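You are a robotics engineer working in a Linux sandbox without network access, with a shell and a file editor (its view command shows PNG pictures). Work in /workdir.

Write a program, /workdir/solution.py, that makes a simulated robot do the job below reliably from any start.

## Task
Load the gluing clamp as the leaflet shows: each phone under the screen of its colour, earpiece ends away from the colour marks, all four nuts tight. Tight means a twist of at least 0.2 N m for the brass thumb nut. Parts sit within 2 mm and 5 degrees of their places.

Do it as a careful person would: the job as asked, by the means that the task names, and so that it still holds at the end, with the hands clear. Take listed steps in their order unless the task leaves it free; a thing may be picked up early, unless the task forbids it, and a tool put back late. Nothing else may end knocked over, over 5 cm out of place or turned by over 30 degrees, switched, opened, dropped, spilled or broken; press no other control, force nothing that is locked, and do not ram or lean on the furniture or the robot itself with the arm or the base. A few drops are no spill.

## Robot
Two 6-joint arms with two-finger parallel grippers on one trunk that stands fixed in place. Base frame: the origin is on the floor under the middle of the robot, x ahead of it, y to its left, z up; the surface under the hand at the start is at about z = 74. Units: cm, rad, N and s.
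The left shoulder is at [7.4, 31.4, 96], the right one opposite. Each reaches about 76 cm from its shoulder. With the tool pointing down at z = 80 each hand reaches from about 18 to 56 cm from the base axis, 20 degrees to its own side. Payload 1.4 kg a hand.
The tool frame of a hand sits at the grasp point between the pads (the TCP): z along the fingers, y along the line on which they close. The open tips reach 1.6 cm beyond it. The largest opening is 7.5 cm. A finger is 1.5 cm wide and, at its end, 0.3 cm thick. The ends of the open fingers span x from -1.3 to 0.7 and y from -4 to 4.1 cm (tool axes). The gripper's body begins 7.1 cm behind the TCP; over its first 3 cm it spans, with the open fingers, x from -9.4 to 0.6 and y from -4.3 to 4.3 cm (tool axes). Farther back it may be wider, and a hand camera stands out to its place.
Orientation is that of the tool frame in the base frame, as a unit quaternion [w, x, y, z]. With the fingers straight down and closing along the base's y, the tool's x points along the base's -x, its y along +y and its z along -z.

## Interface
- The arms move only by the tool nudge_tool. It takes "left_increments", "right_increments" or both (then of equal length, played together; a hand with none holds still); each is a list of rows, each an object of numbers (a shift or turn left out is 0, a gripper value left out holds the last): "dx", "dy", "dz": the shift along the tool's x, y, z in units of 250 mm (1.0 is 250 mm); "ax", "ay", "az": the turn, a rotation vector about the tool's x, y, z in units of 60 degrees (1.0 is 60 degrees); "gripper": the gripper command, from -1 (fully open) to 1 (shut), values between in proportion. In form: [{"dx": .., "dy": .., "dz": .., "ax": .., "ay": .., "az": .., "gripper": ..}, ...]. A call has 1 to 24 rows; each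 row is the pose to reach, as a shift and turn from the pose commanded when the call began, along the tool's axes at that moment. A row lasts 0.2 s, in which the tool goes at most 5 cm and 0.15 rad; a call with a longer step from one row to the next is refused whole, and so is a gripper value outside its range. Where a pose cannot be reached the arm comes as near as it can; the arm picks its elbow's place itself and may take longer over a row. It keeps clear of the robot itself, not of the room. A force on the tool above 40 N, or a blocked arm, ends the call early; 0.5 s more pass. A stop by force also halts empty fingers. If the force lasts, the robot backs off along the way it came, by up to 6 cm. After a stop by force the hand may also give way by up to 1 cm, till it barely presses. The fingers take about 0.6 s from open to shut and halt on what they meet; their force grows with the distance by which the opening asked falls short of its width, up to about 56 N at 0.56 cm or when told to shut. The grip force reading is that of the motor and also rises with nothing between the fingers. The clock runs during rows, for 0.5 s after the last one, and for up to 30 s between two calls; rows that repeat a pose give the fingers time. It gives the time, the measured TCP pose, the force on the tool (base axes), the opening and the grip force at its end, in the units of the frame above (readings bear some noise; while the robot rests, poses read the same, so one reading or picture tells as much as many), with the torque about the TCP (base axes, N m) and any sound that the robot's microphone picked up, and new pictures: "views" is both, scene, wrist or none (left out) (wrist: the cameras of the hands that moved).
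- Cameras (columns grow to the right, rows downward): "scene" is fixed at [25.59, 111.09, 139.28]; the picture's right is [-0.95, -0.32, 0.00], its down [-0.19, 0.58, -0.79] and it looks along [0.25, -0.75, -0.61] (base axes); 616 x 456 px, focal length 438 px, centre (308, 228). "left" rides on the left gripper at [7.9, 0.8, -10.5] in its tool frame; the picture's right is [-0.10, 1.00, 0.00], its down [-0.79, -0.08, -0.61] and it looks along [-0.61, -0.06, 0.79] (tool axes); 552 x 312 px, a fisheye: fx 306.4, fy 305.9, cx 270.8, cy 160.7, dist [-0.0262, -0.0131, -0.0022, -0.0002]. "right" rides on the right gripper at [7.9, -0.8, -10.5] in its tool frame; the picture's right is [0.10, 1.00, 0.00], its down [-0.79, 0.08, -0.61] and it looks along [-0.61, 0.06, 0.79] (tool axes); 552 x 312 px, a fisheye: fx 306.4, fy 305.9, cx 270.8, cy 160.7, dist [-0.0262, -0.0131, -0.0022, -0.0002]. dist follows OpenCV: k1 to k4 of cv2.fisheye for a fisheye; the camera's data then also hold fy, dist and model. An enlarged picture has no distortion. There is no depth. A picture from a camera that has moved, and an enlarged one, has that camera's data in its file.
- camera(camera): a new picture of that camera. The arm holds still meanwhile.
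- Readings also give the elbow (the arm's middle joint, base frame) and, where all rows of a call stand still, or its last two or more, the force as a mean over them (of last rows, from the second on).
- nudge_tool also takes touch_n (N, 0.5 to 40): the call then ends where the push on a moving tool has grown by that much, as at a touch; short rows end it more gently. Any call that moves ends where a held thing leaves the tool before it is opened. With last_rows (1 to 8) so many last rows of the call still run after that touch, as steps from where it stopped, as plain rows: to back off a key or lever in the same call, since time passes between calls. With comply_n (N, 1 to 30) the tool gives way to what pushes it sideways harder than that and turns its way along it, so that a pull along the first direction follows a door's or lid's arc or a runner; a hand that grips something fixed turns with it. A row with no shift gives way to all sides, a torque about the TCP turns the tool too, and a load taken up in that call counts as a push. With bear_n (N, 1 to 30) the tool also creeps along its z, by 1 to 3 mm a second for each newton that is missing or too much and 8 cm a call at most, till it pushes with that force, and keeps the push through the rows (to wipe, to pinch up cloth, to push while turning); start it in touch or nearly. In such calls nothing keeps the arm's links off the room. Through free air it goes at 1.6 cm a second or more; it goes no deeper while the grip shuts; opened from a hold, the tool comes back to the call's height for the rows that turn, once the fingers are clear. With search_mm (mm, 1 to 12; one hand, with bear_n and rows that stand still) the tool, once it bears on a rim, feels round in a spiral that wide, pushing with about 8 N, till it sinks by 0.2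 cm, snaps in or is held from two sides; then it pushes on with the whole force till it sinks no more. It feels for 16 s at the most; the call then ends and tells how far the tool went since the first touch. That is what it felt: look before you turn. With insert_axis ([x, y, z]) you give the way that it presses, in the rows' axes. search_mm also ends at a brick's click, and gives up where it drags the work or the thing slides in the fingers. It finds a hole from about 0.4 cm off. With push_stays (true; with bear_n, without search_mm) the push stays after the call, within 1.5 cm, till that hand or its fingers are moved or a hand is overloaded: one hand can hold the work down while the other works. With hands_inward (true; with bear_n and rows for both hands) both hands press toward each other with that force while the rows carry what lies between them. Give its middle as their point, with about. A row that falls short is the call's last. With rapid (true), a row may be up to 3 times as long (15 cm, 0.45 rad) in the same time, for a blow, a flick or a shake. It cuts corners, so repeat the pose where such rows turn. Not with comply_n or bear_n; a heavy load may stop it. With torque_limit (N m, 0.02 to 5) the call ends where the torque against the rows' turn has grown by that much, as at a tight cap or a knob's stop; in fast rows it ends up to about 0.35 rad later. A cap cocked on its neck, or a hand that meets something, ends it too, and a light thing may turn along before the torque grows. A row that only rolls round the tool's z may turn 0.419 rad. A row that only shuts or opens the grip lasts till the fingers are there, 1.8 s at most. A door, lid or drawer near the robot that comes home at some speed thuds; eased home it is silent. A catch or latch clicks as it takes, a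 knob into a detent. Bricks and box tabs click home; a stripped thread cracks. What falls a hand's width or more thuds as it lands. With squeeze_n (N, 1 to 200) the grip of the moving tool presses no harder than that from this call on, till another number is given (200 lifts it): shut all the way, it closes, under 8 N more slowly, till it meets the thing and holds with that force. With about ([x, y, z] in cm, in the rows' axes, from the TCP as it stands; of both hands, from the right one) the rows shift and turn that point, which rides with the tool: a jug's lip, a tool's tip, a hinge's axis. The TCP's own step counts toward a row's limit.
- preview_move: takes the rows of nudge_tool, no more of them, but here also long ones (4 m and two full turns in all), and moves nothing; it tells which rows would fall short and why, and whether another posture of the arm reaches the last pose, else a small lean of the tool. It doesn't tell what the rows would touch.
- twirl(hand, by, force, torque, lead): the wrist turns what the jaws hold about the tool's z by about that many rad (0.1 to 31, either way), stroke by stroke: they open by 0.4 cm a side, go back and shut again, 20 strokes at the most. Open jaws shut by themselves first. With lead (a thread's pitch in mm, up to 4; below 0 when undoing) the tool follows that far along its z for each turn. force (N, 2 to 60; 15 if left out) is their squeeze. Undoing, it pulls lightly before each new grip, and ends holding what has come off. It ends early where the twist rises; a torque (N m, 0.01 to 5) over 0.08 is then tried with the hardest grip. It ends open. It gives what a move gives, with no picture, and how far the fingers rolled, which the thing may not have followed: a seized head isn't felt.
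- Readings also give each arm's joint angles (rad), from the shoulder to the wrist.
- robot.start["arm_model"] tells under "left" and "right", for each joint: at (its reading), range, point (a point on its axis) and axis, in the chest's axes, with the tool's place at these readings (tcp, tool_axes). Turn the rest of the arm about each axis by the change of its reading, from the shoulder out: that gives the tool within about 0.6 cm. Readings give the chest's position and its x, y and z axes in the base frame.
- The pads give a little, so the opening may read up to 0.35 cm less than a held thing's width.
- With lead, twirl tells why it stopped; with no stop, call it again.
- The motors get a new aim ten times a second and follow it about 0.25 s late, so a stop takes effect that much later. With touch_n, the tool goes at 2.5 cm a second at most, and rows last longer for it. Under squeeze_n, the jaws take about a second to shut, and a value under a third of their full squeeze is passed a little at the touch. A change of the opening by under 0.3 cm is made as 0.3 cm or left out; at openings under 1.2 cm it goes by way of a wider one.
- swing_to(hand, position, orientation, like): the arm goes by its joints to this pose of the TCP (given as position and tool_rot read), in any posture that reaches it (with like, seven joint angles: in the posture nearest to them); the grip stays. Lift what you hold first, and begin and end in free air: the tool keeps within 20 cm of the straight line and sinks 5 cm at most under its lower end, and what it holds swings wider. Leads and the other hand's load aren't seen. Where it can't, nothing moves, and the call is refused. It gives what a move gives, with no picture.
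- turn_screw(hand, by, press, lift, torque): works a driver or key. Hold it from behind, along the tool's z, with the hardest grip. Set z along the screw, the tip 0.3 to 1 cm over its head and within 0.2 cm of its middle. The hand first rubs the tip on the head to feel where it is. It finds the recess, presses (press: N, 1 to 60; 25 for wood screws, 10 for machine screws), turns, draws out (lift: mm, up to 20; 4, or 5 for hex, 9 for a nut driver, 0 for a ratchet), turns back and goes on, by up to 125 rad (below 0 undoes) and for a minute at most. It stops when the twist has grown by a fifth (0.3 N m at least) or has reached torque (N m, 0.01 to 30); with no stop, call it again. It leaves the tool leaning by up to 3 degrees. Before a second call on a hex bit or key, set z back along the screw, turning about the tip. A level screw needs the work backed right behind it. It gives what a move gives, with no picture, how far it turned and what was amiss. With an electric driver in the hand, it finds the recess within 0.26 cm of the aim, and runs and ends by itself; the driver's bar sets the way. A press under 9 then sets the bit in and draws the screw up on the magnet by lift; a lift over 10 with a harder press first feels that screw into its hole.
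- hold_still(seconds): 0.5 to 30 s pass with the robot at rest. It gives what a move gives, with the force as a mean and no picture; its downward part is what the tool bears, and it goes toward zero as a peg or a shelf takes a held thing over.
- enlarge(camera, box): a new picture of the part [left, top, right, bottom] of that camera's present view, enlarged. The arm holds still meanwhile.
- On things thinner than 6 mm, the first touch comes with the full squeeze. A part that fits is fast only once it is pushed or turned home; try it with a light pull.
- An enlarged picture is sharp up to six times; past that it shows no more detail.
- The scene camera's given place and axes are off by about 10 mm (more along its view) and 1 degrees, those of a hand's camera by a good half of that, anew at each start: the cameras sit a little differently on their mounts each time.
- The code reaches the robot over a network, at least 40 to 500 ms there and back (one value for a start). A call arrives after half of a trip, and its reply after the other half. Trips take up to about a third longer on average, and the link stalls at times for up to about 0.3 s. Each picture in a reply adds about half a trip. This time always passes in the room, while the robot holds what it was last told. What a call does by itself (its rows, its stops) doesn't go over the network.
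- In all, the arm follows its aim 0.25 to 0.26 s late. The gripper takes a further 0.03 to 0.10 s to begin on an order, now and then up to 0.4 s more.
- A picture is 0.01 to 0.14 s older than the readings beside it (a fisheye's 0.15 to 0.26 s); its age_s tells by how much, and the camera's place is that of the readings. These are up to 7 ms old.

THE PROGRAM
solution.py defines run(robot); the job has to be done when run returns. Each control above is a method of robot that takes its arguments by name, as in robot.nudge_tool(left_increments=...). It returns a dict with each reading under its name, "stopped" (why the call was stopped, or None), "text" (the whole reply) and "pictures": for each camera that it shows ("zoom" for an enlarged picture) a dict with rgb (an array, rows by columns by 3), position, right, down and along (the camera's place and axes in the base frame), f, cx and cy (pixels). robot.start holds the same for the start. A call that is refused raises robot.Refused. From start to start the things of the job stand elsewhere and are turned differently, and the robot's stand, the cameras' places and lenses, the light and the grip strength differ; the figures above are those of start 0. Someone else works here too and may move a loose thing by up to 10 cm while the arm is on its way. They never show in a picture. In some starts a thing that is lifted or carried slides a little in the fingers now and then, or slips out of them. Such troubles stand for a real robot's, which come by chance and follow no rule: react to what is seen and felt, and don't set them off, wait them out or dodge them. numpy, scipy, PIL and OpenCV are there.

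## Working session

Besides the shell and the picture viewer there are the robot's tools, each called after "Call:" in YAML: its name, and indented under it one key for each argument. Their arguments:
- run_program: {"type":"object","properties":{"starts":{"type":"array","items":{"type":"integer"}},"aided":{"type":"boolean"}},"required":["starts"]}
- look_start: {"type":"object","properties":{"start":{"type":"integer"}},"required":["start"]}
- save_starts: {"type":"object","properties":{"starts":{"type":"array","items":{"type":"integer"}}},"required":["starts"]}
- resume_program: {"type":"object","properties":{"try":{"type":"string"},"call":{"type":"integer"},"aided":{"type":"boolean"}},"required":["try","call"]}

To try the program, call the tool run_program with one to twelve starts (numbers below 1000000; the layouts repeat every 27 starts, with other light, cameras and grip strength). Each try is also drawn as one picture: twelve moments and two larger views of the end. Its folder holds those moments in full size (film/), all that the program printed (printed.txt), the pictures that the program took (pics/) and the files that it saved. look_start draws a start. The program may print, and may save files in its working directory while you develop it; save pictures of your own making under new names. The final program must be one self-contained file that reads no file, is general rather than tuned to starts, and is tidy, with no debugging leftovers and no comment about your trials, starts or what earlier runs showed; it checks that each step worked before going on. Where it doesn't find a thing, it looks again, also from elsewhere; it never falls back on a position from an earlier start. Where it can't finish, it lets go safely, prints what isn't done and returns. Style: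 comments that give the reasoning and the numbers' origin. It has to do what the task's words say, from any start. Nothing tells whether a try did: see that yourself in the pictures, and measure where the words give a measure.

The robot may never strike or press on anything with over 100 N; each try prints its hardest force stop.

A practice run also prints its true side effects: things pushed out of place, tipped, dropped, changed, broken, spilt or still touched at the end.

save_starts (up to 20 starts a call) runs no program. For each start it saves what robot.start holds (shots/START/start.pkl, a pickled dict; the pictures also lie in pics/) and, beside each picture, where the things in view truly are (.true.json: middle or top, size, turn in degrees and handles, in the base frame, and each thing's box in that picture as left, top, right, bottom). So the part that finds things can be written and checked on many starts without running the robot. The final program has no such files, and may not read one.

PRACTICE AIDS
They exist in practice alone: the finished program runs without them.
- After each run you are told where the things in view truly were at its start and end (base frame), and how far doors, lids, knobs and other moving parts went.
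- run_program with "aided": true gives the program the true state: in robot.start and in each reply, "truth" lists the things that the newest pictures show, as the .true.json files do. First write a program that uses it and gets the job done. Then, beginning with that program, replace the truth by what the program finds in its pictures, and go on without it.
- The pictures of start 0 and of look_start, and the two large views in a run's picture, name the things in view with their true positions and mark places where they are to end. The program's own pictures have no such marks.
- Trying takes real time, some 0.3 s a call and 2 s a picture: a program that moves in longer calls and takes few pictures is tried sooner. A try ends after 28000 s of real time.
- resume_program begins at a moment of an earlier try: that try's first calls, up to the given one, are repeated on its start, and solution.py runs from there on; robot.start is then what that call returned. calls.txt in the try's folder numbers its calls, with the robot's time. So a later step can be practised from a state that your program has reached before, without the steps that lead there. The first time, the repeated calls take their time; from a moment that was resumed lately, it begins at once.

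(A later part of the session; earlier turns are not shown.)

```bash
cd /workdir && cat src/30_vision* src/40_kin*
```

```text
# ---------------------------------------------------------------- seeing

def luminance(c):
    return c @ np.array([0.3, 0.5, 0.2], np.float32)


# How much of a tint a colour has; an edge of that tint has more of it inside than outside.
TINTS = {
    'dark': lambda c: -luminance(c),
    'light': luminance,
    'black': lambda c: 0.5 * c.min(-1) - 1.5 * c.max(-1),
    'blue': lambda c: c[..., 2] - c[..., 0],
    'gold': lambda c: c[..., 0] - c[..., 2],
    'red': lambda c: c[..., 0] - 1.5 * c[..., 1],
    'orange': lambda c: np.minimum(c[..., 0] - c[..., 1], 3 * (c[..., 1] - c[..., 2])),
    'steel': lambda c: 2 * (c[..., 2] - c[..., 1]) + 0.5 * np.minimum(c[..., 1] - c[..., 0], 0),
    'brass': lambda c: np.minimum(c[..., 0], c[..., 1]) * 1.5 - c[..., 2] * 1.2,
}


def mat_colour(pictures):
    """The mat is the greenest of the large, bright, pale areas; it serves as the white balance."""
    c = np.vstack([p.rgb[::3, ::3].reshape(-1, 3) for p in pictures]).astype(float) + 1
    c = c[(c[:, 1] > 80) & (c.min(1) > 0.65 * c.max(1))]
    green = c[:, 1] / c[:, ::2].max(1)
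    low, high = np.percentile(green, (70, 95))
    return np.median(c[(green >= low) & (green <= high)], axis=0)


def colour_classes(rgb, mat):
    """Soft memberships, 0 to 1, by hue, saturation and brightness beside the mat's."""
    balanced = (rgb * (np.array([0.89, 1.0, 0.89]) / mat)).astype(np.float32)
    hue, sat, value = cv2.split(cv2.cvtColor(balanced, cv2.COLOR_RGB2HSV))

    def hues(low, high, soft=5):
        return ramp(np.abs(wrap(hue - (low + high) / 2, 360)), (high - low + soft) / 2, (high - low - soft) / 2)
    lit = ramp(value, 0.12, 0.22)
    # Blur thins a phone's rim, but leaves it a cast of over 0.11 where it is gold or blue.
    cast = (balanced[..., 2] - balanced[..., 0]) / (balanced[..., 2] + balanced[..., 0] + 0.02)
    return {
        'warm': ramp(cast, -0.04, -0.1),
        'cool': ramp(cast, 0.05, 0.11),
        'black': ramp(value, 0.52, 0.34) * ramp(sat * value, 0.24, 0.14),
        'dim': ramp(value / cv2.blur(value, (21, 21)).clip(0.05), 0.9, 0.65),
        'mat': ramp(balanced[..., 1] / balanced[..., ::2].mean(2).clip(0.01), 1.04, 1.09) * ramp(sat, 0.45, 0.3) * lit,
        'red': hues(-25, 5) * ramp(sat, 0.2, 0.35) * lit,
        'orange': hues(6, 25) * ramp(sat, 0.4, 0.55) * lit,
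        'gold': hues(21, 60) * ramp(sat, 0.22, 0.38) * lit,
        'blue': hues(195, 245) * ramp(sat, 0.35, 0.5) * lit,
        'brass': np.maximum(hues(30, 72) * ramp(sat, 0.25, 0.4) * lit, ramp(value, 1.35, 1.5)),
    }


class Sighting:
    """A fitted pose with its covariance, and the share and number of edge points that agree."""

    def __init__(self, T, spread, share=0.0, count=0):
        self.T, self.spread, self.share, self.count = T, spread, share, count
        self.colour = self.cover = self.merit = 0.0


class Picture:
    """A hand camera's picture. T is the camera's pose; `hand` lists (solid, pose) in the way."""

    def __init__(self, data, T=np.eye(4), mat=None, hand=()):
        self.rgb, self.T, self.mat, self.hand = np.asarray(data['rgb']), T, mat, list(hand)
        self.f = np.array([data['f'], data.get('fy') or data['f']], float)
        self.centre = np.array([data['cx'], data['cy']], float)
        self.lens = np.r_[data['dist'][::-1], 1] if data.get('model') == 'fisheye' else None
        self.smooth = cv2.GaussianBlur(self.rgb.astype(np.float32), (0, 0), 0.7)

    def pixel(self, points):
        X = apply(inv(self.T), points)
        if self.lens is None:
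            return X[..., :2] / np.maximum(X[..., 2:], 1e-3) * self.f + self.centre
        r = np.maximum(norm(X[..., :2]), 1e-9)
        angle = np.minimum(np.arctan2(r, X[..., 2]), 1.4)
        return X[..., :2] * (angle * np.polyval(self.lens, angle ** 2) / r)[..., None] * self.f + self.centre

    def ray(self, pixels):
        d = (pixels - self.centre) / self.f
        if self.lens is not None:
            angle = r = np.maximum(norm(d), 1e-9)
            for _ in range(10):
                angle = r / np.polyval(self.lens, angle ** 2)
            d = d * (np.tan(angle) / r)[..., None]
        return unit(np.c_[d, np.ones(len(d))]) @ self.T[:3, :3].T

    def ground(self, pixel, z):
        eye, ray = self.T[:3, 3], self.ray(np.array([pixel], float))[0]
        return eye + ray * (z - eye[2]) / min(ray[2], -0.3)

    def colours(self, pixels):
        """Pixel i covers i to i + 1 in the cameras' data, hence the half."""
        at = (pixels - 0.5).astype(np.float32)
        return cv2.remap(self.smooth, at[..., 0], at[..., 1], cv2.INTER_CUBIC, borderMode=cv2.BORDER_REPLICATE)

    def shows(self, points, others=()):
        pixels = self.pixel(points)
        seen = (pixels > 3).all(1) & (pixels < np.array(self.rgb.shape[1::-1]) - 4).all(1)
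        for bodies, margin in ((self.hand, 0.15), (others, 0.06)):
            for solid, T in bodies:
                back = inv(T)
                seen[seen] = ~solid.hides(apply(back, self.T[:3, 3]), apply(back, points[seen]), margin, 0.99)
        return seen

    def edges(self, shape, T, reach, others):
        """For each model edge point, the sight line to the best edge within `reach` rad across it."""
        eye = self.T[:3, 3]
        distance = norm(T[:3, 3] - eye)
        step = np.clip(min(6 * distance / self.f[0], 0.1 * shape.half[0]), 0.08, 0.3)
        blur = distance * max(3 / self.f[0], 1.5 * reach)
        points, along, out, tint = shape.edge_points(apply(inv(T), eye), step, blur)
        seen = self.shows(apply(T, points), others)
        if seen.sum() < 8:
            return None
        points, along, out, tint = points[seen], along[seen], out[seen], tint[seen]
        X, d = apply(T, points), along @ T[:3, :3].T
        across = unit(np.cross(X - eye, d))
        across *= np.sign((across * (out @ T[:3, :3].T)).sum(1))[:, None]
        at = self.pixel(X)
        tangent = unit(self.pixel(X + 1e-3 * d) - at)
        normal = tangent[:, ::-1] * (-1, 1)
        gain = ((self.pixel(X + 1e-4 * norm(X - eye)[:, None] * across) - at) * normal).sum(1) / 1e-4
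        normal *= np.sign(gain)[:, None]
        width = np.clip(reach * np.median(np.abs(gain)), 2, 45)
        offsets = np.arange(-int(width) - 3, int(width) + 4.0)
        profile = np.mean([self.colours((at + s * tangent)[:, None] + offsets[:, None] * normal[:, None])
                           for s in (-1.2, 0, 1.2)], axis=0)
        change = norm(profile[:, 2:] - profile[:, :-2])
        contrast = change.copy()
        for name in set(tint) - {'any'}:
            amount = TINTS[name](profile[tint == name])
            contrast[tint == name] = amount[:, :-2] - amount[:, 2:]
        contrast, middle, offsets = contrast[:, 1:-1], change[:, 1:-1], offsets[2:-2]
        # An edge is a peak of colour change with the right sense, above the grain of 4 grey levels.
        peak = (middle >= change[:, :-2]) & (middle > change[:, 2:]) & (contrast > np.maximum(4, 0.2 * middle))
        merit = peak * np.sqrt(np.abs(contrast)) * np.exp(-0.5 * (offsets / width) ** 2)
        i, j = np.arange(len(at)), merit.argmax(1)
        a, b, c = change[i, j], change[i, j + 1], change[i, j + 2]
        offset = offsets[j] + np.clip(0.5 * (a - c) / np.minimum(a - 2 * b + c, -1e-6), -0.5, 0.5)
        weight = (merit[i, j] > 0) * np.clip(contrast[i, j] / 15, 0, 1)
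        return points, along, self.ray(at + offset[:, None] * normal), np.abs(gain), weight

    def colour_score(self, shape, T, others):
        """Agreement of the patches with their colour classes, -1 to 1, and the share of them in view."""
        total, weights, cover = 0.0, 1e-9, []
        for colour, weight, points in shape.patches:
            points = apply(T, points)
            seen = self.shows(points, others)
            cover.append(seen.mean())
            if seen.any() and colour != 'dim':
                member = colour_classes(self.colours(self.pixel(points[seen])[None]), self.mat)[colour]
                total += weight * seen.mean() * (2 * member.mean() - 1)
                weights += abs(weight) * seen.mean()
        return total / weights, np.mean(cover)

    def right_way_round(self, shape, T, others):
        """Above 0 where a screen's slot and button are at the ends where the pose has them, below 0 if swapped."""
        a, b = shape.half
        u, v = np.meshgrid(np.linspace(0.78 * a, 0.98 * a, 20), np.linspace(-0.6 * b, 0.6 * b, 45))
        slot = np.hypot(u - 0.886 * a, (np.abs(v) - 0.24 * b).clip(0))
        ring = np.hypot(u - 0.879 * a, v) - 0.15 * b
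        score = 0.0
        for end in (-1, 1):
            points = apply(T, np.stack([end * u, v, 0 * u], -1))
            if self.shows(points.reshape(-1, 3), others).all():
                colours = self.colours(self.pixel(points))
                # The edges across the screen drop out with the median along them.
                ink = norm(colours - np.median(colours, axis=0)).astype(np.float32)
                fits = [cv2.matchTemplate(ink, np.exp(-(d[2:-2, 2:-2] / 0.12) ** 2).astype(np.float32),
                                          cv2.TM_CCOEFF_NORMED).max() for d in (slot, ring)]
                score += end * (fits[0] - fits[1])
        return score

    def sight(self, shape, T, reach, trust, others=()):
        found = fit([self], shape, T, reach, trust, others)
        found.colour, found.cover = self.colour_score(shape, found.T, others)
        found.merit = (found.share + found.colour) / 2
        return found

    def polish(self, shape, seen, trust, others=()):
        """Parallel edges let a fit catch on the wrong ones, so a poor one is tried again from round about."""
        along = unit((seen.T - self.T)[:3, 3])
        for d in (0.4 * along, 0.25 * unit(np.cross(along, UP)), 0.2 * UP):
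            for sense in (1, -1) if seen.share < 0.82 else ():
                other = self.sight(shape, shift(*sense * d) @ seen.T, 0.2, trust, others)
                seen = other if other.share > seen.share + 0.03 else seen
        return seen

    def candidates(self, shape, plane, radius, most, others=(), yaws=None):
        """Poses in a plane where the shape's colour patches match best, best first."""
        cell, size = 0.3, norm(shape.half) + 1.7
        k, n = int(size / cell) + 1, int((radius + size) / cell) + 1
        axis = np.arange(-n, n + 1) * cell
        points = apply(plane, np.stack(np.meshgrid(axis, axis, 0), -1).reshape(-1, 3))
        seen = self.shows(points, others).reshape(len(axis), -1)
        classes = colour_classes(self.colours(self.pixel(points).reshape(len(axis), -1, 2)), self.mat)
        maps = {colour: ((2 * classes[colour] - 1) * seen).astype(np.float32) for colour, _, _ in shape.patches}
        if yaws is None:
            # Steps that move the far corner by about 0.6 cm.
            yaws = np.linspace(0, shape.period, int(shape.period * size / 0.7) + 1, endpoint=False)
        scores = np.zeros((len(yaws), 2 * (n - k) + 1, 2 * (n - k) + 1), np.float32)
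        for score, yaw in zip(scores, yaws):
            kernels = {colour: np.zeros((2 * k + 1, 2 * k + 1), np.float32) for colour in maps}
            for colour, weight, spots in shape.patches:
                column, row = (np.round(apply(turn(z=yaw), spots)[:, :2] / cell).astype(int) + k).T
                np.add.at(kernels[colour], (row, column), weight / len(spots))
            for colour in maps:
                score += cv2.matchTemplate(maps[colour], kernels[colour], cv2.TM_CCORR)
        best, which = scores.max(0) / sum(abs(w) for _, w, _ in shape.patches), scores.argmax(0)
        found = []
        while len(found) < most and best.max() > 0.3:
            row, column = map(int, np.unravel_index(best.argmax(), best.shape))
            found.append(plane @ flat(axis[column + k], axis[row + k], 0, yaws[which[row, column]]))
            cv2.circle(best, (column, row), int(min(2.5, 1.6 * shape.half.min()) / cell), -1, -1)
        return found


def fit(pictures, shape, T, reach, trust, others=()):
    """Moves the pose T till the shape's edges lie on those in the pictures.

    `reach` is how far off they may be at first, in cm. `trust` is the guess's spread: sideways and
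    in height in cm, in slope and in heading in rad.
    """
    guess, prior = T, np.diag(np.repeat(trust, (2, 1, 2, 1)) ** -2.0)
    angle = reach / norm(T[:3, 3] - pictures[0].T[:3, 3])
    while True:
        found = [(p, p.edges(shape, T, angle, others)) for p in pictures]
        found = [(np.tile(p.T[:3, 3], (len(e[0]), 1)), *e) for p, e in found if e]
        if not found:
            return Sighting(guess, np.linalg.inv(prior))
        eye, points, along, rays, gain, weight = map(np.concatenate, zip(*found))
        for i in range(6):
            X = apply(T, points)
            normal = unit(np.cross(rays, along @ T[:3, :3].T)) * (gain / norm(X - eye))[:, None]
            error = (normal * (X - eye)).sum(1)
            J = np.c_[normal, np.cross(X - T[:3, 3], normal)]
            # Points that disagree lose their say as the limit, in pixels, shrinks.
            limit = np.maximum(0.6 * 0.7 ** i * angle * gain, 0.6)
            w = weight / (1 + (error / limit) ** 2) ** 2 / (2 * limit) ** 2
            spread = np.linalg.inv(J.T @ (J * w[:, None]) + prior)
            T = moved(T, -spread @ (J.T @ (w * error) + prior @ gap(guess, T)))
        if angle < 0.005:
            good = (weight > 0) & (np.abs(error) < np.maximum(1.0, 0.025 * gain / norm(X - eye)))
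            return Sighting(T, spread, good.mean(), good.sum())
        angle /= 2


# ---------------------------------------------------------------- the arms

def camera_pose(data):
    return pose(data['position'], rot(rotvec(np.array([data['right'], data['down'], data['along']]).T)))


class Chain:
    """An arm's kinematics: a swivel, three pitch joints in one plane, a wrist yaw and a roll."""

    def __init__(self, start, side):
        model = start['arm_model'][side]
        self.used = [i for i, axis in enumerate(model['axis']) if norm(np.array(axis)) > 0.5]
        # One arm counts its swivel, wrist yaw and roll the other way round.
        mirror = -np.sign(model['axis'][0][2])
        self.sense = np.array([mirror, 1, 1, 1, mirror, mirror])
        q, points = self.angles(model['at']), np.array(model['point'])[self.used] + start['chest position']
        self.low, self.high = np.sort([self.angles(end) for end in np.array(model['range']).T], axis=0)
        self.base = points[0] * (1, 1, 0)
        R = self.axes(q)
        # The wrist centre is where the roll axis meets that of the wrist yaw.
        points[4] = points[5] + R[:, 2] * ((points[4] - points[5]) @ R[:, 2])
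        plane = apply(turn(z=q[0]), points[1:5] - self.base) @ (1j, 0, 1)
        # In the arm's plane, as complex numbers (up + i outward), each link at pitch 0.
        self.shoulder, self.links = plane[0], np.diff(plane) / np.exp(1j * np.cumsum(q[1:4]))
        self.hand = (np.array(model['tcp']) + start['chest position'] - points[4]) @ R * (1, 0, 1)

    def angles(self, reading):
        middle = np.array([0, 0, 0, 0, np.pi / 2, 0])
        return middle + self.sense * (np.array(reading)[self.used] - middle)

    @staticmethod
    def axes(q):
        return rot((0, 0, -q[0])) @ rot((0, q[1:4].sum(), 0)) @ rot((np.pi / 2 - q[4], 0, 0)) @ rot((0, 0, -q[5]))

    def pivots(self, q):
        return self.shoulder + np.r_[0, np.cumsum(self.links * np.exp(1j * np.cumsum(q[1:4])))]

    def forward(self, q):
        wrist, R = self.pivots(q)[-1], self.axes(q)
        return pose(self.base + (wrist.imag * np.cos(q[0]), -wrist.imag * np.sin(q[0]), wrist.real) + R @ self.hand, R)

    def inverse(self, T):
        """The joint angles with the elbow up; too far a pose gives a straight elbow."""
        x, y, z = T[:3, 3] - T[:3, :3] @ self.hand - self.base
        swivel = -np.arctan2(y, x)
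        R = rot((0, 0, swivel)) @ T[:3, :3]
        pitch = np.pi + np.arctan2(-R[0, 2], -R[2, 2])
        yaw, roll = np.pi / 2 + np.arcsin(R[1, 2]), -np.arctan2(R[1, 0], R[1, 1])
        span = z + 1j * np.hypot(x, y) - self.shoulder - self.links[2] * np.exp(1j * pitch)
        a, b = np.abs(self.links[:2])
        bend = np.arccos(np.clip((abs(span) ** 2 - a * a - b * b) / (2 * a * b), -1, 1))
        elbow = bend - np.angle(self.links[1] / self.links[0])
        shoulder = np.angle(span / (self.links[0] + self.links[1] * np.exp(1j * elbow)))
        return np.array([swivel, shoulder, elbow, pitch - shoulder - elbow, yaw, roll])

    def jacobian(self, q):
        T = self.forward(q)
        return np.array([gap(T, self.forward(q + d)) for d in 1e-4 * np.eye(6)]).T / 1e-4
```

```bash
cd /workdir && cat src/50_arm*
```

```text
class Trouble(Exception):
    """A step did not work out."""


def tool_axes(yaw, tilt=0.0, lean=0.0):
    """Fingers down, the camera looking along `yaw`; `tilt` swings the tips that way, `lean` to its left."""
    return turn(z=yaw) @ turn(y=-tilt) @ turn(x=lean) @ turn(y=np.pi)


class Arm:
    """Commands an arm in joint space, since its friction and its errors are those of the joints."""

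    # Measured friction, in degrees of command: a joint rests within BAND of BIAS, trails by that much
    # as it slides, and begins to move under a pulse of one row of KICK. All are corrected in use.
    BIAS = np.array([0, -0.2, -0.5, 0, 0, 0]) * DEG
    BAND = np.array([0.4, 1.55, 1.1, 0.7, 0.7, 0.8]) * DEG
    KICK = np.array([1.2, 3.2, 1.6, 1.2, 1.25, 1.3]) * DEG
    # The joints' turns in a hop: they raise the tool by 2.5 cm, and cancel each other sideways.
    HOP = np.array([1.2, -2.0, -2.0, 2.6, 2.6, 2.4]) * DEG
    SHOULDER = np.eye(6)[1]

    def __init__(self, robot, side):
        self.robot, self.side, self.chain = robot, side, Chain(robot.start, side)
        self.bias, self.band, self.kick = self.BIAS, self.BAND, np.array([self.KICK] * 2)
        self.errors, self.aim, self.mat = np.zeros(15), None, None
        self.take(robot.start)
        # The mount as the robot takes it to be, and as measured against the fingers.
        self.mount = self.given_mount = inv(self.T) @ camera_pose(robot.start['pictures'][side])

    def take(self, reply):
        """The readings of the angles are good to 0.0006 rad; those of the position, to 0.01 cm, refine them."""
        self.reply, self.opening = reply, reply[self.side + '_opening']
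        q, (w, x, y, z) = self.chain.angles(reply[self.side + '_joint angles']), reply[self.side + '_tool_rot']
        read = pose(reply[self.side + '_position'], Rotation.from_quat((x, y, z, w)).as_matrix())
        weights = np.repeat((0.0006 / 0.01, 1), 3)
        J, miss = self.chain.jacobian(q) * weights[:, None], gap(self.chain.forward(q), read) * weights
        self.q = q + np.linalg.solve(J.T @ J + np.eye(6), J.T @ miss)

    # The readings' errors: an offset at each joint, sag at the three pitch joints that grows with
    # the hand's distance from them, and a small turn and shift of the hand.
    def bend(self, q, errors):
        out = self.chain.pivots(q).imag
        return errors[:6] + np.r_[0, errors[6:9] * (out[3] - out[:3]) / 30, 0, 0]

    def true(self, q, errors=None):
        errors = self.errors if errors is None else errors
        return self.chain.forward(q + self.bend(q, errors)) @ pose(errors[12:], rot(errors[9:12]))

    def solve(self, T):
        q = self.chain.inverse(T @ inv(pose(self.errors[12:], rot(self.errors[9:12]))))
        return q - self.bend(q - self.errors[:6], self.errors)

    @property
    def T(self):
        return self.true(self.q)

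    def slack(self, q):
        """How far the joints are from their ends, less room to command past the friction, in rad.

        The elbow keeps a bend of 0.3 rad, which costs only 0.6 cm of reach.
        """
        straight = -np.angle(self.chain.links[1] / self.chain.links[0])
        return min((q - self.chain.low).min() - 0.04, (self.chain.high - q).min() - 0.04, q[2] - straight - 0.3)

    def reaches(self, T):
        return self.slack(self.solve(T)) > 0

    def within_reach(self, T):
        """The pose, drawn toward the arm's base as far as it has to be."""
        inward = unit((self.chain.base - T[:3, 3]) * (1, 1, 0))
        return next((P for P in (shift(*d * inward) @ T for d in np.arange(0, 30, 0.5)) if self.reaches(P)), T)

    def polar(self, azimuth, radius, z, yaw=0, tilt=0):
        """A pose about the arm's base; angles are in degrees, toward the robot's middle."""
        inward = -np.sign(self.chain.base[1]) * DEG
        return (pose(self.chain.base) @ turn(z=inward * azimuth) @ shift(radius, 0, z)
                @ tool_axes(inward * yaw, tilt * DEG))

    def bearing(self, point):
        x, y = (point - self.chain.base)[:2]
        return np.arctan2(y, x)

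    def view(self, point, distance, yaw, tilt=0.0):
        """A pose that shows the point in the free part of the picture, 0.2 rad above the fingertips."""
        return pose(point) @ tool_axes(yaw, tilt) @ pose(-apply(self.mount, distance * unit(np.array([0, -0.2, 1]))))

    def sync(self):
        """Rows count from the commanded pose, which is unknown after a stop; this sets it anew."""
        T = self.chain.forward(self.q)
        self.aim, (x, y, z, w) = self.q, Rotation.from_matrix(T[:3, :3]).as_quat()
        with suppress(self.robot.Refused):
            self.take(self.robot.swing_to(hand=self.side, position=T[:3, 3].tolist(), orientation=[w, x, y, z]))

    def row(self, aim):
        step = inv(self.chain.forward(self.aim)) @ self.chain.forward(aim)
        values = np.r_[step[:3, 3] / 25, rotvec(step[:3, :3]) / (60 * DEG)].tolist()
        return dict(zip(('dx', 'dy', 'dz', 'ax', 'ay', 'az'), values))

    def play(self, aims, opening=None, **options):
        """One row for each set of joint angles, or more where a step would be too long."""
        if self.aim is None:
            self.sync()
        steps = [self.aim]
        for aim in np.clip(aims, self.chain.low + 0.005, self.chain.high - 0.005):
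            d = gap(self.chain.forward(steps[-1]), self.chain.forward(aim))
            steps += list(np.linspace(steps[-1], aim, int(max(norm(d[:3]) / 4.5, norm(d[3:]) / 0.14)) + 2)[1:])
        jaws = {} if opening is None else {'gripper': float(np.clip(1 - opening / 3.75, -1, 1))}
        for first in range(1, len(steps), 24):
            part = steps[first:first + 24]
            rows = [{**self.row(aim), **jaws} for aim in part]
            self.take(self.robot.nudge_tool(**{self.side + '_increments': rows}, **options))
            fault = self.reply['stopped'] or [text for key, text in self.reply.items() if 'out of reach' in key]
            self.aim = None if fault else part[-1]
            if fault:
                raise Trouble(f'the {self.side} arm stopped: {fault}')

    def path(self, a, b, speed):
        """Rows from a to b: the TCP goes straight, eased at both ends, and turns as the joints would."""
        A, B = self.true(a), self.true(b)
        swing = np.abs(b - a)
        n = int(1.5 * max(norm(B[:3, 3] - A[:3, 3]) / speed, norm(swing[[0, 4, 5]]) / 0.14,
                          abs((b - a)[1:4].sum()) / 0.14)) + 2
        rows = []
        for t in (1 - np.cos(np.pi * np.arange(1, n) / n)) / 2:
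            T = self.true(a + t * (b - a))
            q = self.solve(pose(A[:3, 3] + t * (B - A)[:3, 3], T[:3, :3]))
            rows.append(q if self.slack(q) > -0.1 else a + t * (b - a))
        return rows + [b]

    def friction(self, q):
        """The shoulder's grows with its load, and so with the reach; BAND holds at 42 cm."""
        radius = norm((self.chain.forward(q)[:3, 3] - self.chain.base)[:2])
        return self.band * (1, max(radius, 30) / 42, 1, 1, 1, 1)

    def learn(self, miss, sense, gain):
        """Corrects by what turns in these senses fell short. Loads change often, the friction hardly."""
        miss = gain * np.abs(sense) * miss.clip(-0.8 * DEG, 0.8 * DEG)
        self.bias = np.clip(self.bias + miss, self.BIAS - DEG, self.BIAS + DEG)
        self.band = np.clip(self.band + 0.25 * sense * miss, 0.6 * self.BAND, 1.6 * self.BAND)

    @property
    def rest(self):
        """The command under which no joint creeps, and the arm neither presses nor springs when a load goes."""
        return self.q + self.bias

    def lead(self, rows):
        """Adds the friction to each joint in the sense in which it last turned; also gives the last senses."""
        aims, mark, sense = [], self.q, np.zeros(6)
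        for q in rows:
            turned = np.abs(q - mark) > 0.1 * DEG
            sense, mark = np.where(turned, np.sign(q - mark), sense), np.where(turned, q, mark)
            aims.append(q + self.bias + sense * self.friction(q))
        return aims, sense

    def joints_for(self, goal):
        q = self.solve(goal)
        if self.slack(q) < -0.12:
            raise Trouble(f'the {self.side} arm does not reach {goal[:3, 3].round(1)}')
        return q

    def rows_through(self, goals, speed):
        rows = [self.q]
        for goal in goals:
            rows += self.path(rows[-1], self.joints_for(goal), speed)
        return rows[1:]

    def follow(self, rows, **options):
        """Runs through the joint angles and comes to rest."""
        track = np.array([self.q, *rows])
        aims, sense = self.lead(rows)
        self.play(aims + aims[-1:] * 2, **options)
        # Only a joint that ends on a long turn in one sense shows how it trails.
        self.learn(track[-1] - self.q, sense * (sense * (track[-1] - track[-4:][0]) > 2 * DEG), 0.25)

    def go(self, *goals, speed=4.0, **options):
        """Moves through the poses at up to `speed` cm a row."""
        rows = self.rows_through(goals, speed)
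        try:
            self.follow(rows, **options)
        except Trouble:
            # A row on the way that fell short of the robot's own body does no harm if the goal is reached.
            if self.reply['stopped']:
                raise
            self.follow(self.rows_through(goals[-1:], speed), **options)
        note('go', self.side, rows[-1], 'miss', (self.q - rows[-1]) / DEG, gap(goals[-1], self.T)[:3])  # dev

    def hop(self, q):
        """Rises, first by the shoulder alone so as to drag nothing, and comes down onto the joint angles.

        Every joint ends on a turn in a known sense, which repeats to about 0.07 cm.
        """
        away, friction = np.sign(self.HOP), self.friction(q)
        self.play([self.rest - self.SHOULDER * (friction + 2 * DEG)] * 2
                  + [q + self.bias - away * friction + share * (self.HOP + 2 * away * friction)
                     for share in (1, 1, 1, 0.83, 0.67, 0.5, 0.33, 0.17, 0, 0, 0)])
        self.learn(q - self.q, -away, 0.5)
        note('hop', (self.q - q) / DEG, gap(self.true(q), self.T)[:3], self.bias / DEG, self.band / DEG)  # dev

    def pulse(self, turns):
        """Turns joints by less than their friction: a pulse moves one by about half its excess."""
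        before, sense = self.q, np.sign(turns)
        which = (sense > 0).astype(int), range(6)
        self.play([self.rest + sense * self.kick[which] + turns / 0.55, self.rest, self.rest])
        short = sense * (turns - (self.q - before))
        stuck = sense * (self.q - before) < 0.04 * DEG
        self.kick[which] += np.where(stuck & (sense != 0), 0.12 * DEG, np.clip(0.6 * short, -0.15 * DEG, 0.1 * DEG))
        self.kick = self.kick.clip(0.6 * self.KICK, 1.5 * self.KICK)
        note('pulse', turns / DEG, (self.q - before) / DEG)  # dev

    def turns_to(self, held, goal):
        """Turns of the shoulder and the wrist that give a frame on the tool the goal's place and heading."""
        T, joints, turns = self.T @ held, [1, 3, 4, 5], np.zeros(6)
        J = np.array([gap(T, self.true(self.q + d) @ held) for d in 1e-4 * np.eye(6)[joints]]).T / 1e-4
        turns[joints] = np.linalg.solve(J[[0, 1, 2, 5]], gap(T, goal)[[0, 1, 2, 5]])
        return turns

    def line_up(self, held, goal, height, within):
        """Sets the arm so that the shoulder alone will lower a frame on the tool onto the goal.

        Hops bring it near, and pulses of the wrist `within` so many cm. Tells whether it had to move.
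        """
        over, hops, moves = self.joints_for(goal @ inv(held)) - self.shoulder_turn(height), 0, 0
        while moves < 8:
            turns = self.turns_to(held, goal)
            askew = norm(gap(goal, self.true(self.q + turns) @ held)[3:]) > 0.025 or abs(turns[3:]).max() > 2 * DEG
            # The levers, in cm, by which the wrist's joints move the ends of a part.
            turns *= np.abs(turns) * (0, 0, 0, 30, 24, 12) > within
            if hops < 3 and (askew or not -0.45 < (self.T @ held - goal)[2, 3] - height < 0.7):
                hops += 1
                self.hop(over)
            elif turns.any():
                self.pulse(turns.clip(-3 * DEG, 3 * DEG))
            else:
                break
            moves += 1
        return moves > 0

    def shoulder_turn(self, depth):
        return self.SHOULDER * 0.01 * depth / (self.T - self.true(self.q + 0.01 * self.SHOULDER))[2, 3]

    def lower(self, depth):
        """Sinks by the shoulder alone, a little past the depth: the soft arm then presses with 1 to 3 N."""
        # From rest, the shoulder needs 0.8 degrees more than its friction to set off.
        push = self.SHOULDER * (np.maximum(self.shoulder_turn(depth) + 0.3 * DEG, 0.9 * DEG) + self.friction(self.q))
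        before = self.T  # dev
        self.play(self.rest + np.outer((0.5, 0.7, 0.85, 1, 1, 1), push))
        note('lower', depth, push[1] / DEG, gap(before, self.T), self.reply[self.side + '_ft_force'])  # dev

    def lower_further(self, depth):
        """While its command still leads, the shoulder follows in steps as small as 0.3 degrees."""
        self.play([self.aim + self.shoulder_turn(depth)] * 2)

    def relax(self):
        self.play([self.rest])

    def grip(self, opening, squeeze=200):
        self.play([self.rest if self.aim is None else self.aim], opening, squeeze_n=squeeze)

    def look(self, box=None):
        if box is None:
            reply, name = self.robot.camera(camera=self.side), self.side
        else:
            reply, name = self.robot.enlarge(camera=self.side, box=[int(v) for v in box]), 'zoom'
        picture = Picture(reply['pictures'][name])
        picture.arm, picture.q, picture.opening = self, self.q, self.opening
        picture.n = LOG and LOG.n  # dev
        return self.locate(picture)

    def settle_in(self, pictures):
        """Takes the white balance from the mat, and the camera's place from the fingers in its view."""
        self.mat, fingers = mat_colour(pictures), make_fingers(self.opening)
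        for picture in pictures:
            picture.T, picture.hand = self.given_mount, []
        found = max((fit(pictures, fingers, shift(x, y), 0.4, (0.5, 0.5, 0.008, 0.008))
                     for x, y in grid(-0.9, 0.9, -0.9, 0.9, 0.45)), key=lambda s: s.share)
        note('fingers', self.side, found.share, gap(np.eye(4), found.T))  # dev
        if found.share > 0.5:
            self.mount = inv(found.T) @ self.given_mount

    def locate(self, picture):
        """Gives a picture its camera's pose by the errors as now known."""
        T = self.true(picture.q)
        picture.T, picture.mat = T @ self.mount, self.mat
        picture.hand = [(body, T) for body in finger_bodies(picture.opening)]
        return picture
```

```bash
cd /workdir && cat src/60_bench*
```

```text
# ---------------------------------------------------------------- the bench

# Spreads of a guess, as `fit` takes them.
LOOSE = (2.0, 2.0, 0.08, 0.1)  # at an unknown height
LYING = (1.0, 0.3, 0.03, 0.1)  # on the mat, or where it was last seen
LEVEL = (0.5, 0.01, 0.002, 0.05)  # flat on a known support


class Thing:
    def __init__(self, shape, T):
        self.shape, self.T = shape, T
        self.seat = None  # its pose in the bed's frame, once it is in place
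        self.followed = False  # whether it has had a look of its own

    def covers(self, points, margin=0.0):
        return (np.abs(apply(inv(self.T), points)[..., :2]) < self.shape.half + margin).all(-1)

    def overlaps(self, other):
        return self.covers(other.T[:3, 3], 0.5) or other.covers(self.T[:3, 3], 0.5)


def like(shape, T, other):
    """Of the poses in which a shape looks the same as at T, the one with the nearest heading to the other."""
    angle = heading(inv(T) @ other)
    return T @ turn(z=angle - wrap(angle, shape.period) if shape.period else angle)


def from_afar(shape):
    """A shape with the symmetry that this one seems to have: a screen's ends are much alike."""
    return PLATEN if shape.kind == 'screen' else shape


class Bench:
    """Knows where the things are, in one world frame to which both arms are calibrated."""

    # Views over each arm's half of the table, as `Arm.polar` takes them, and others for a second look.
    SWEEP = [(-40, 24, 94, 25, -8), (-40, 39, 93, 20, 0), (0, 38, 92, -15, 0),
             (0, 22, 94, 0, -8), (40, 27, 94, -25, -8), (35, 40, 92, -25, 0)]
    SECOND_SWEEP = [(-55, 34, 95, 0, 0), (-45, 44, 90, 10, 10), (-25, 45, 90, 0, 10), (-20, 30, 92, -40, -5),
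                    (-15, 26, 90, 70, 0), (20, 30, 92, 45, -5), (20, 45, 90, 0, 10), (50, 42, 92, 10, 0)]

    def __init__(self, robot):
        self.robot = robot
        self.left, self.right = self.arms = Arm(robot, 'left'), Arm(robot, 'right')
        self.level = 74.0  # the table's height as the task gives it; the calibration refines it
        self.bed, self.things = None, []
        self.stands = []  # where screens have been taken off their stands
        self.random = np.random.default_rng(0)

    def park(self, arm):
        rest = arm.polar(-40, 26, self.level + 21)
        if norm(arm.T[:3, 3] - rest[:3, 3]) > 5:
            arm.go(*self.route(arm, rest))

    def travel(self, arm, goal, **options):
        """Takes an empty hand to the goal over everything; the other arm makes way first."""
        self.park(self.arms[arm is self.left])
        arm.go(*self.route(arm, goal), **options)

    def route(self, arm, goal):
        """A nut on a stud's tip reaches 8.3 cm over the table, and the fingertips 1.8 below the TCP."""
        ends, z = (arm.T, goal), self.level + 11.5
        if norm((goal - arm.T)[:2, 3]) < 2 and norm(gap(*ends)[3:]) < 0.15:
            return [goal]
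        return [arm.within_reach(shift(z=z - T[2, 3]) @ T) for T in ends if T[2, 3] < z - 1] + [goal]

    def tour(self, arm, goals):
        pictures = []
        for goal in goals:
            try:
                self.travel(arm, arm.within_reach(goal), opening=7.5)
                pictures.append(arm.look())
            except Trouble as trouble:
                print('A view is left out:', trouble)
        return pictures

    def circle_round(self, arm, point):
        """Views that turn each joint differently, so that their errors can be told apart."""
        return self.tour(arm, [arm.view(point, distance, arm.bearing(point) + yaw * DEG, tilt * DEG)
                               for distance, yaw, tilt in ((23, -55, 0), (27, -20, 25), (21, 0, 0), (23, 55, 0))])

    def detect(self, picture, shapes, fallen=False, trust=LYING):
        """The things of these shapes that the picture shows; of two in one place the likelier counts."""
        x, y, _ = picture.ground((270, 110), self.level)
        found, trust = [], LOOSE if fallen else trust
        for shape in shapes:
            for height in self.level + shape.top + np.array((-0.5, 1.3, 3.2) if fallen else (0,)):
                for T in picture.candidates(shape, shift(x, y, height), 28, COUNT.get(shape, 1) + 2):
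                    seen = picture.sight(shape, T, 0.6, trust)
                    if seen.colour > 0.6:
                        seen = self.other_ways(picture, shape, seen, trust, leaning=fallen)
                    if seen.merit > 0.76 and seen.share > 0.55 and seen.cover > 0.55 and seen.count > 20:
                        found.append((Thing(shape, seen.T), seen))
        kept = []
        for thing, seen in sorted(found, key=lambda f: -f[1].merit):
            if thing.shape is BED or not any(other.shape is not BED and thing.overlaps(other) for other, _ in kept):
                kept.append((thing, seen))
        return kept

    @staticmethod
    def other_ways(picture, shape, seen, trust, others=(), leaning=False):
        """The templates tell neither a screen's ends apart, nor how a thing leans."""
        if shape.kind == 'screen' and picture.right_way_round(shape, seen.T, others) < -0.15:
            seen = picture.sight(shape, seen.T @ turn(z=np.pi), 0.4, trust, others)
        tries = [seen]
        if shape is NUT and seen.share < 0.9:
            middle = seen.T[:3, 3] - (0, 0, 0.3)
            tries += [picture.sight(NUT, pose(middle, rot((*axis, 0))), 0.5, (1.0, 0.3, 0.3, 0.05), others)
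                      for axis in np.vstack([circle(0.6, 6), [(0, 0)]])]
        elif leaning and seen.share < 0.8:
            tries += [picture.sight(shape, seen.T @ turn(*axis), 0.6, (1.0, 1.0, 0.2, 0.1), others)
                      for axis in circle(0.25, 4)]
        return max(tries, key=lambda s: s.share - 0.05 * slope(s.T))

    def calibrate(self, sightings):
        """Finds the arms' errors under which all views agree on where each landmark lies flat."""
        shapes = list(dict.fromkeys(shape for _, shape, _ in sightings))
        first = {shape: seen.T for _, shape, seen in sorted(sightings, key=lambda s: s[2].merit)}
        # What the error model leaves over is about 0.1 cm and 0.003 rad.
        floor = np.diag([0.1] * 3 + [0.003] * 3) ** 2
        terms = [(self.arms.index(p.arm), p.q, shapes.index(shape),
                  inv(p.arm.true(p.q)) @ like(from_afar(shape), seen.T, first[shape]),
                  np.linalg.inv(np.linalg.cholesky(4 * seen.spread + floor))) for p, shape, seen in sightings]
        spreads = np.tile([0.04] * 6 + [0.012] * 3 + [0.008] * 3 + [0.25] * 3, 2)

        def misses(x):
            errors, places = x[:30].reshape(2, 15), x[31:].reshape(-1, 3)
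            marks = [flat(u, v, x[30] + shape.top, yaw) for shape, (u, v, yaw) in zip(shapes, places)]
            out = np.array([W @ gap(marks[k], self.arms[i].true(q, errors[i]) @ T) for i, q, k, T, W in terms])
            # A landmark that was mistaken or moved must not pull the rest.
            out /= (1 + (out ** 2).sum(1, keepdims=True) / 12) ** 0.4
            return np.r_[out.ravel(), x[:30] / spreads, (x[30] - 74.0) / 0.3]
        start = np.r_[self.left.errors, self.right.errors, self.level,
                      np.ravel([(*first[shape][:2, 3], heading(first[shape])) for shape in shapes])]
        x = least_squares(misses, start, x_scale='jac', max_nfev=30, ftol=1e-4).x
        self.left.errors, self.right.errors, self.level = x[:15], x[15:30], x[30]
        note('calibrated', x[30], '\n', x[:12] / DEG, x[12:15], '\n', x[15:27] / DEG, x[27:30], '\n', norm(misses(x)[:-31].reshape(-1, 6)))  # dev
        return {shape: flat(u, v, x[30] + shape.top, yaw) for shape, (u, v, yaw) in zip(shapes, x[31:].reshape(-1, 3))}

    def landmarks(self, pictures):
        """Sightings of the things that there is only one of."""
        shapes = [BED, *PHONE.values(), *SCREEN.values()]
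        return [(picture, thing.shape, seen) for picture in pictures
                for thing, seen in self.detect(picture.arm.locate(picture), shapes, trust=LOOSE)
                if seen.share > 0.7 and seen.merit > 0.82]

    def survey(self):
        pictures, sightings = [], []
        for arm in (self.right, self.left):
            taken = self.tour(arm, [arm.polar(*view) for view in self.SWEEP])
            arm.settle_in(taken)
            found = self.landmarks(taken)
            if len(found) < 3 or not any(shape is BED for _, shape, _ in sightings + found) and arm is self.left:
                more = self.tour(arm, [arm.polar(*view) for view in self.SECOND_SWEEP])
                taken, found = taken + more, found + self.landmarks(more)
            # The left arm loads the bed, so it is calibrated there; the right one at the screens.
            near = [seen.T[:3, 3] for _, shape, seen in found if shape.kind == ('bed', 'screen')[arm is self.right]]
            more = self.circle_round(arm, np.median(near, axis=0)) if near else []
            pictures, sightings = pictures + taken + more, sightings + found + self.landmarks(more)
        if not any(shape is BED for _, shape, _ in sightings):
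            raise Trouble('the clamp bed was not found')
        self.bed = Thing(BED, self.calibrate(sightings)[BED])
        clues = self.clues(pictures, COUNT)
        self.take_stock(clues)
        for arm in (self.left, self.right):
            if self.missing(COUNT):
                clues += self.clues(self.tour(arm, [arm.polar(*view) for view in self.SECOND_SWEEP]), COUNT)
                self.take_stock(clues)

    def missing(self, shapes):
        """The shapes of which too few are known, and those that they could be taken for."""
        kinds = {shape.kind for shape in shapes if sum(t.shape is shape for t in self.things) < COUNT[shape]}
        return [shape for shape in COUNT if shape.kind in kinds]

    def mistaken(self, picture, thing, seen):
        """Whether a known part of much the same size explains the picture in this place as well."""
        return any(picture.sight(t.shape, t.T, 0.4, LYING).merit > seen.merit - 0.03 for t in self.things
                   if t.shape.kind != thing.shape.kind and {t.shape, thing.shape}.isdisjoint((BAR, NUT))
                   and t.overlaps(thing))

    def clues(self, pictures, shapes, fallen=False):
        """Sightings of loose things. One that has fallen may lie beside the mat, on another or on the bed."""
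        found = []
        for picture in pictures:
            for thing, seen in self.detect(picture.arm.locate(picture), shapes, fallen):
                u, v, _ = apply(inv(self.bed.T), thing.T[:3, 3])
                # Behind the bed stands the leaflet, with drawings of all the parts.
                if (u < 12 or abs(v) > 24) and -0.8 < thing.T[2, 3] - self.level - thing.shape.thick < 7.5:
                    found += [(thing, seen)] * (not self.mistaken(picture, thing, seen))
        return found

    def enter(self, clues):
        """Enters what two sightings agree on, in place of what they contradict; returns what was seen once."""
        groups = {}
        for thing, seen in sorted(clues, key=lambda c: np.trace(c[1].spread[:3, :3]) / (c[1].merit - 0.7) ** 2):
            same = [t for t in groups if t.shape is thing.shape and norm((t.T - thing.T)[:3, 3]) < 1.3
                    and (t.shape is NUT or abs(wrap(heading(t.T) - heading(thing.T), np.pi)) < 0.3)]
            groups.setdefault((same + [thing])[0], []).append((seen.merit - 0.7) * seen.cover)
        ranked = sorted(groups, key=lambda t: -sum(groups[t]))
        stock = [thing for thing in self.things if thing.seat is not None]

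        def fits(thing):
            # A thing may lie on another, but not in it, nor on one of its own kind.
            return sum(t.shape is thing.shape for t in stock) < COUNT[thing.shape] and not any(
                thing.overlaps(t) and (t.shape.kind == thing.shape.kind or abs((t.T - thing.T)[2, 3]) < 0.25)
                for t in stock)
        for thing in [t for t in ranked if len(groups[t]) > 1] + self.things:
            if fits(thing):
                stock.append(thing)
        self.things = stock
        note('stock', *['\n  %s %s %.0f t%.0f n%d v%.2f' % (t.shape.name, t.T[:3, 3], heading(t.T) / DEG, slope(t.T) / DEG, len(groups[t]), sum(groups[t])) + ' -' * (t not in stock) for t in ranked])  # dev
        return [thing for thing in ranked if fits(thing) and not thing.followed]

    def take_stock(self, clues, fallen=False):
        """Enters the clues; a missing thing that was seen only once gets a look of its own."""
        for _ in range(5):
            leads = self.enter(clues)
            if not leads:
                break
            leads[0].followed = True
            pictures = self.tour(*self.view_of(leads[0].T[:3, 3], 22, self.random.choice((-25, 25))))
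            clues += self.clues(pictures, self.missing([leads[0].shape]), fallen)

    def nearer(self, point):
        return min(self.arms, key=lambda arm: norm((point - arm.chain.base)[:2]))

    def view_of(self, point, distance, yaw):
        """The nearer arm, and a view of the point from that many degrees off its bearing."""
        arm = self.nearer(point)
        # To a far point, tilting the hand brings the camera nearer than drawing it back.
        views = [arm.view(point, distance, arm.bearing(point) + yaw * DEG, tilt) for tilt in np.arange(0, 0.6, 0.1)]
        views = [lifted(T, max(0, self.level + 10.5 - T[2, 3])) for T in views]
        return arm, [next(filter(arm.reaches, views), views[-1])]

    def search(self, shapes, near=None):
        """Looks for missing things: round the place where one was last, else over the whole table."""
        if near is None:
            # Each time from other places, since glare may whiten a thing from one side.
            tours = [(arm, [arm.polar(*view + self.random.uniform(-1, 1, 5) * (8, 2, 2, 20, 5))])
                     for sweep in (self.SECOND_SWEEP, self.SWEEP) for arm in self.arms for view in sweep]
        else:
            tours = [self.view_of(near, *view) for view in ((27, 0), (29, 50), (29, -50), (21, 20))]
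        clues = []
        for tour in tours:
            if self.missing(shapes):
                clues += self.clues(self.tour(*tour), self.missing(shapes), True)
                self.take_stock(clues, True)

    def lose(self, thing):
        """Looks for a thing on whatever lies under its last place, and failing that, round about."""
        points = self.obstacles(thing)
        under = points[thing.covers(points) & (points[:, 2] < thing.T[2, 3]), 2]
        thing.T = flat(*thing.T[:2, 3], under.max(initial=self.level + 0.4) + thing.shape.thick, heading(thing.T))
        thing.seat, near, agreed = None, thing.T[:3, 3], 0
        for yaw, radius in ((-20, 6), (20, 1.0)):
            for picture in self.tour(*self.view_of(thing.T[:3, 3], 21, yaw)):
                before, seen = thing.T, self.spot(picture, thing, radius, LOOSE)
                agreed += bool(seen and norm((thing.T - before)[:3, 3]) < radius
                               and not self.mistaken(picture, thing, seen))
        if agreed < 2:
            self.things = [t for t in self.things if t is not thing]
            self.search([thing.shape], near)

    def look_at(self, thing):
        """Refreshes a thing's place; it may have been moved by up to 10 cm."""
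        if not any(self.spot(picture, thing, 13) for picture in self.tour(*self.view_of(thing.T[:3, 3], 21, 0))):
            self.lose(thing)
            raise Trouble(f'the {thing.shape.name} was not where it had been seen')

    def over(self, thing):
        """The bodies that may hide some of a thing."""
        return [(t.shape.solids[0], t.T) for t in self.things if (t.T - thing.T)[2, 3] > 0.1]

    def spot(self, picture, thing, radius, trust=LYING):
        """Looks for a thing within the radius of its last place; takes and returns the nearest good match."""
        shape, others, found = thing.shape, self.over(thing), []
        rivals = [t for t in self.things if t is not thing and t.shape.kind == shape.kind]
        yaws = heading(thing.T) + np.arange(-3, 4) * 0.6 / norm(shape.half) if radius < 5 and shape.period else None
        guesses = [like(from_afar(shape), T, thing.T)
                   for T in picture.candidates(shape, shift(*thing.T[:3, 3]), radius, 3, others, yaws)]
        for T, reach in [(thing.T, 0.15), (thing.T, 0.5)] + [(T, 0.5) for T in guesses]:
            if any(t.covers(T[:3, 3]) and (t.T - T)[2, 3] > -0.25 for t in rivals):
                continue
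            seen = picture.sight(shape, T, reach, trust, others)
            seen = self.other_ways(picture, shape, seen, trust, others, trust is LOOSE)
            note('  spot?', shape.name, seen.share, seen.colour, seen.cover, seen.count, gap(thing.T, seen.T))  # dev
            if seen.share > 0.55 and seen.merit > 0.66 and seen.cover > 0.35 and seen.count > 30:
                found.append(seen)
        seen = max(found, key=lambda s: s.share + s.colour / 2 - 0.01 * norm((s.T - thing.T)[:2, 3]), default=None)
        if seen:
            seen = picture.polish(shape, seen, trust, others)
            shown(picture, shape, seen)  # dev
            note('  spot', shape.name, seen.share, seen.colour, seen.cover, seen.count, gap(thing.T, like(shape, seen.T, thing.T)))  # dev
            thing.T = like(shape, seen.T, thing.T)
        return seen

    def spot_bed(self, picture):
        """Refreshes the bed's pose, and with it those of the things in place on it."""
        others = [(t.shape.solids[0], t.T) for t in self.things]
        trust = (0.5, 0.3, 0.015, 0.03)
        seen = picture.polish(BED, picture.sight(BED, self.bed.T, 0.5, trust, others), trust, others)
        if seen.share < 0.7:
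            tries = picture.candidates(BED, self.bed.T, 12, 2, others, np.arange(-12, 13) * 0.03)
            tries += [self.bed.T @ shift(u, v) for u, v in circle(0.6, 4)]
            seen = max([seen] + [picture.sight(BED, T, 0.5, (1.0, 0.3, 0.015, 0.05), others) for T in tries],
                       key=lambda s: s.share)
        note('  bed', seen.share, seen.count, gap(self.bed.T, seen.T), np.sqrt(np.diag(seen.spread))[:3])  # dev
        shown(picture, BED, seen)  # dev
        if seen.share < 0.5 or seen.count < 50:
            return False
        self.bed.T = seen.T
        for thing in self.things:
            if thing.seat is not None:
                thing.T = self.bed.T @ thing.seat
        return True

    def obstacles(self, but):
        """Points on everything that a hand could run into."""
        points = [apply(t.T, t.shape.skin) for t in self.things + [self.bed] if t is not but]
        points += [apply(T, STAND) for T in self.stands]
        # The robot itself, with the room that preview_move asks for: the trunk's front edge and the arms' columns.
        points.append(np.c_[np.full(100, 14.5), np.arange(-50, 50), np.full(100, 83.0)])
        points += [arm.chain.base + prism(circle(8), z, z + 2) for arm in self.arms for z in range(84, 104, 4)]
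        return np.vstack(points)
```

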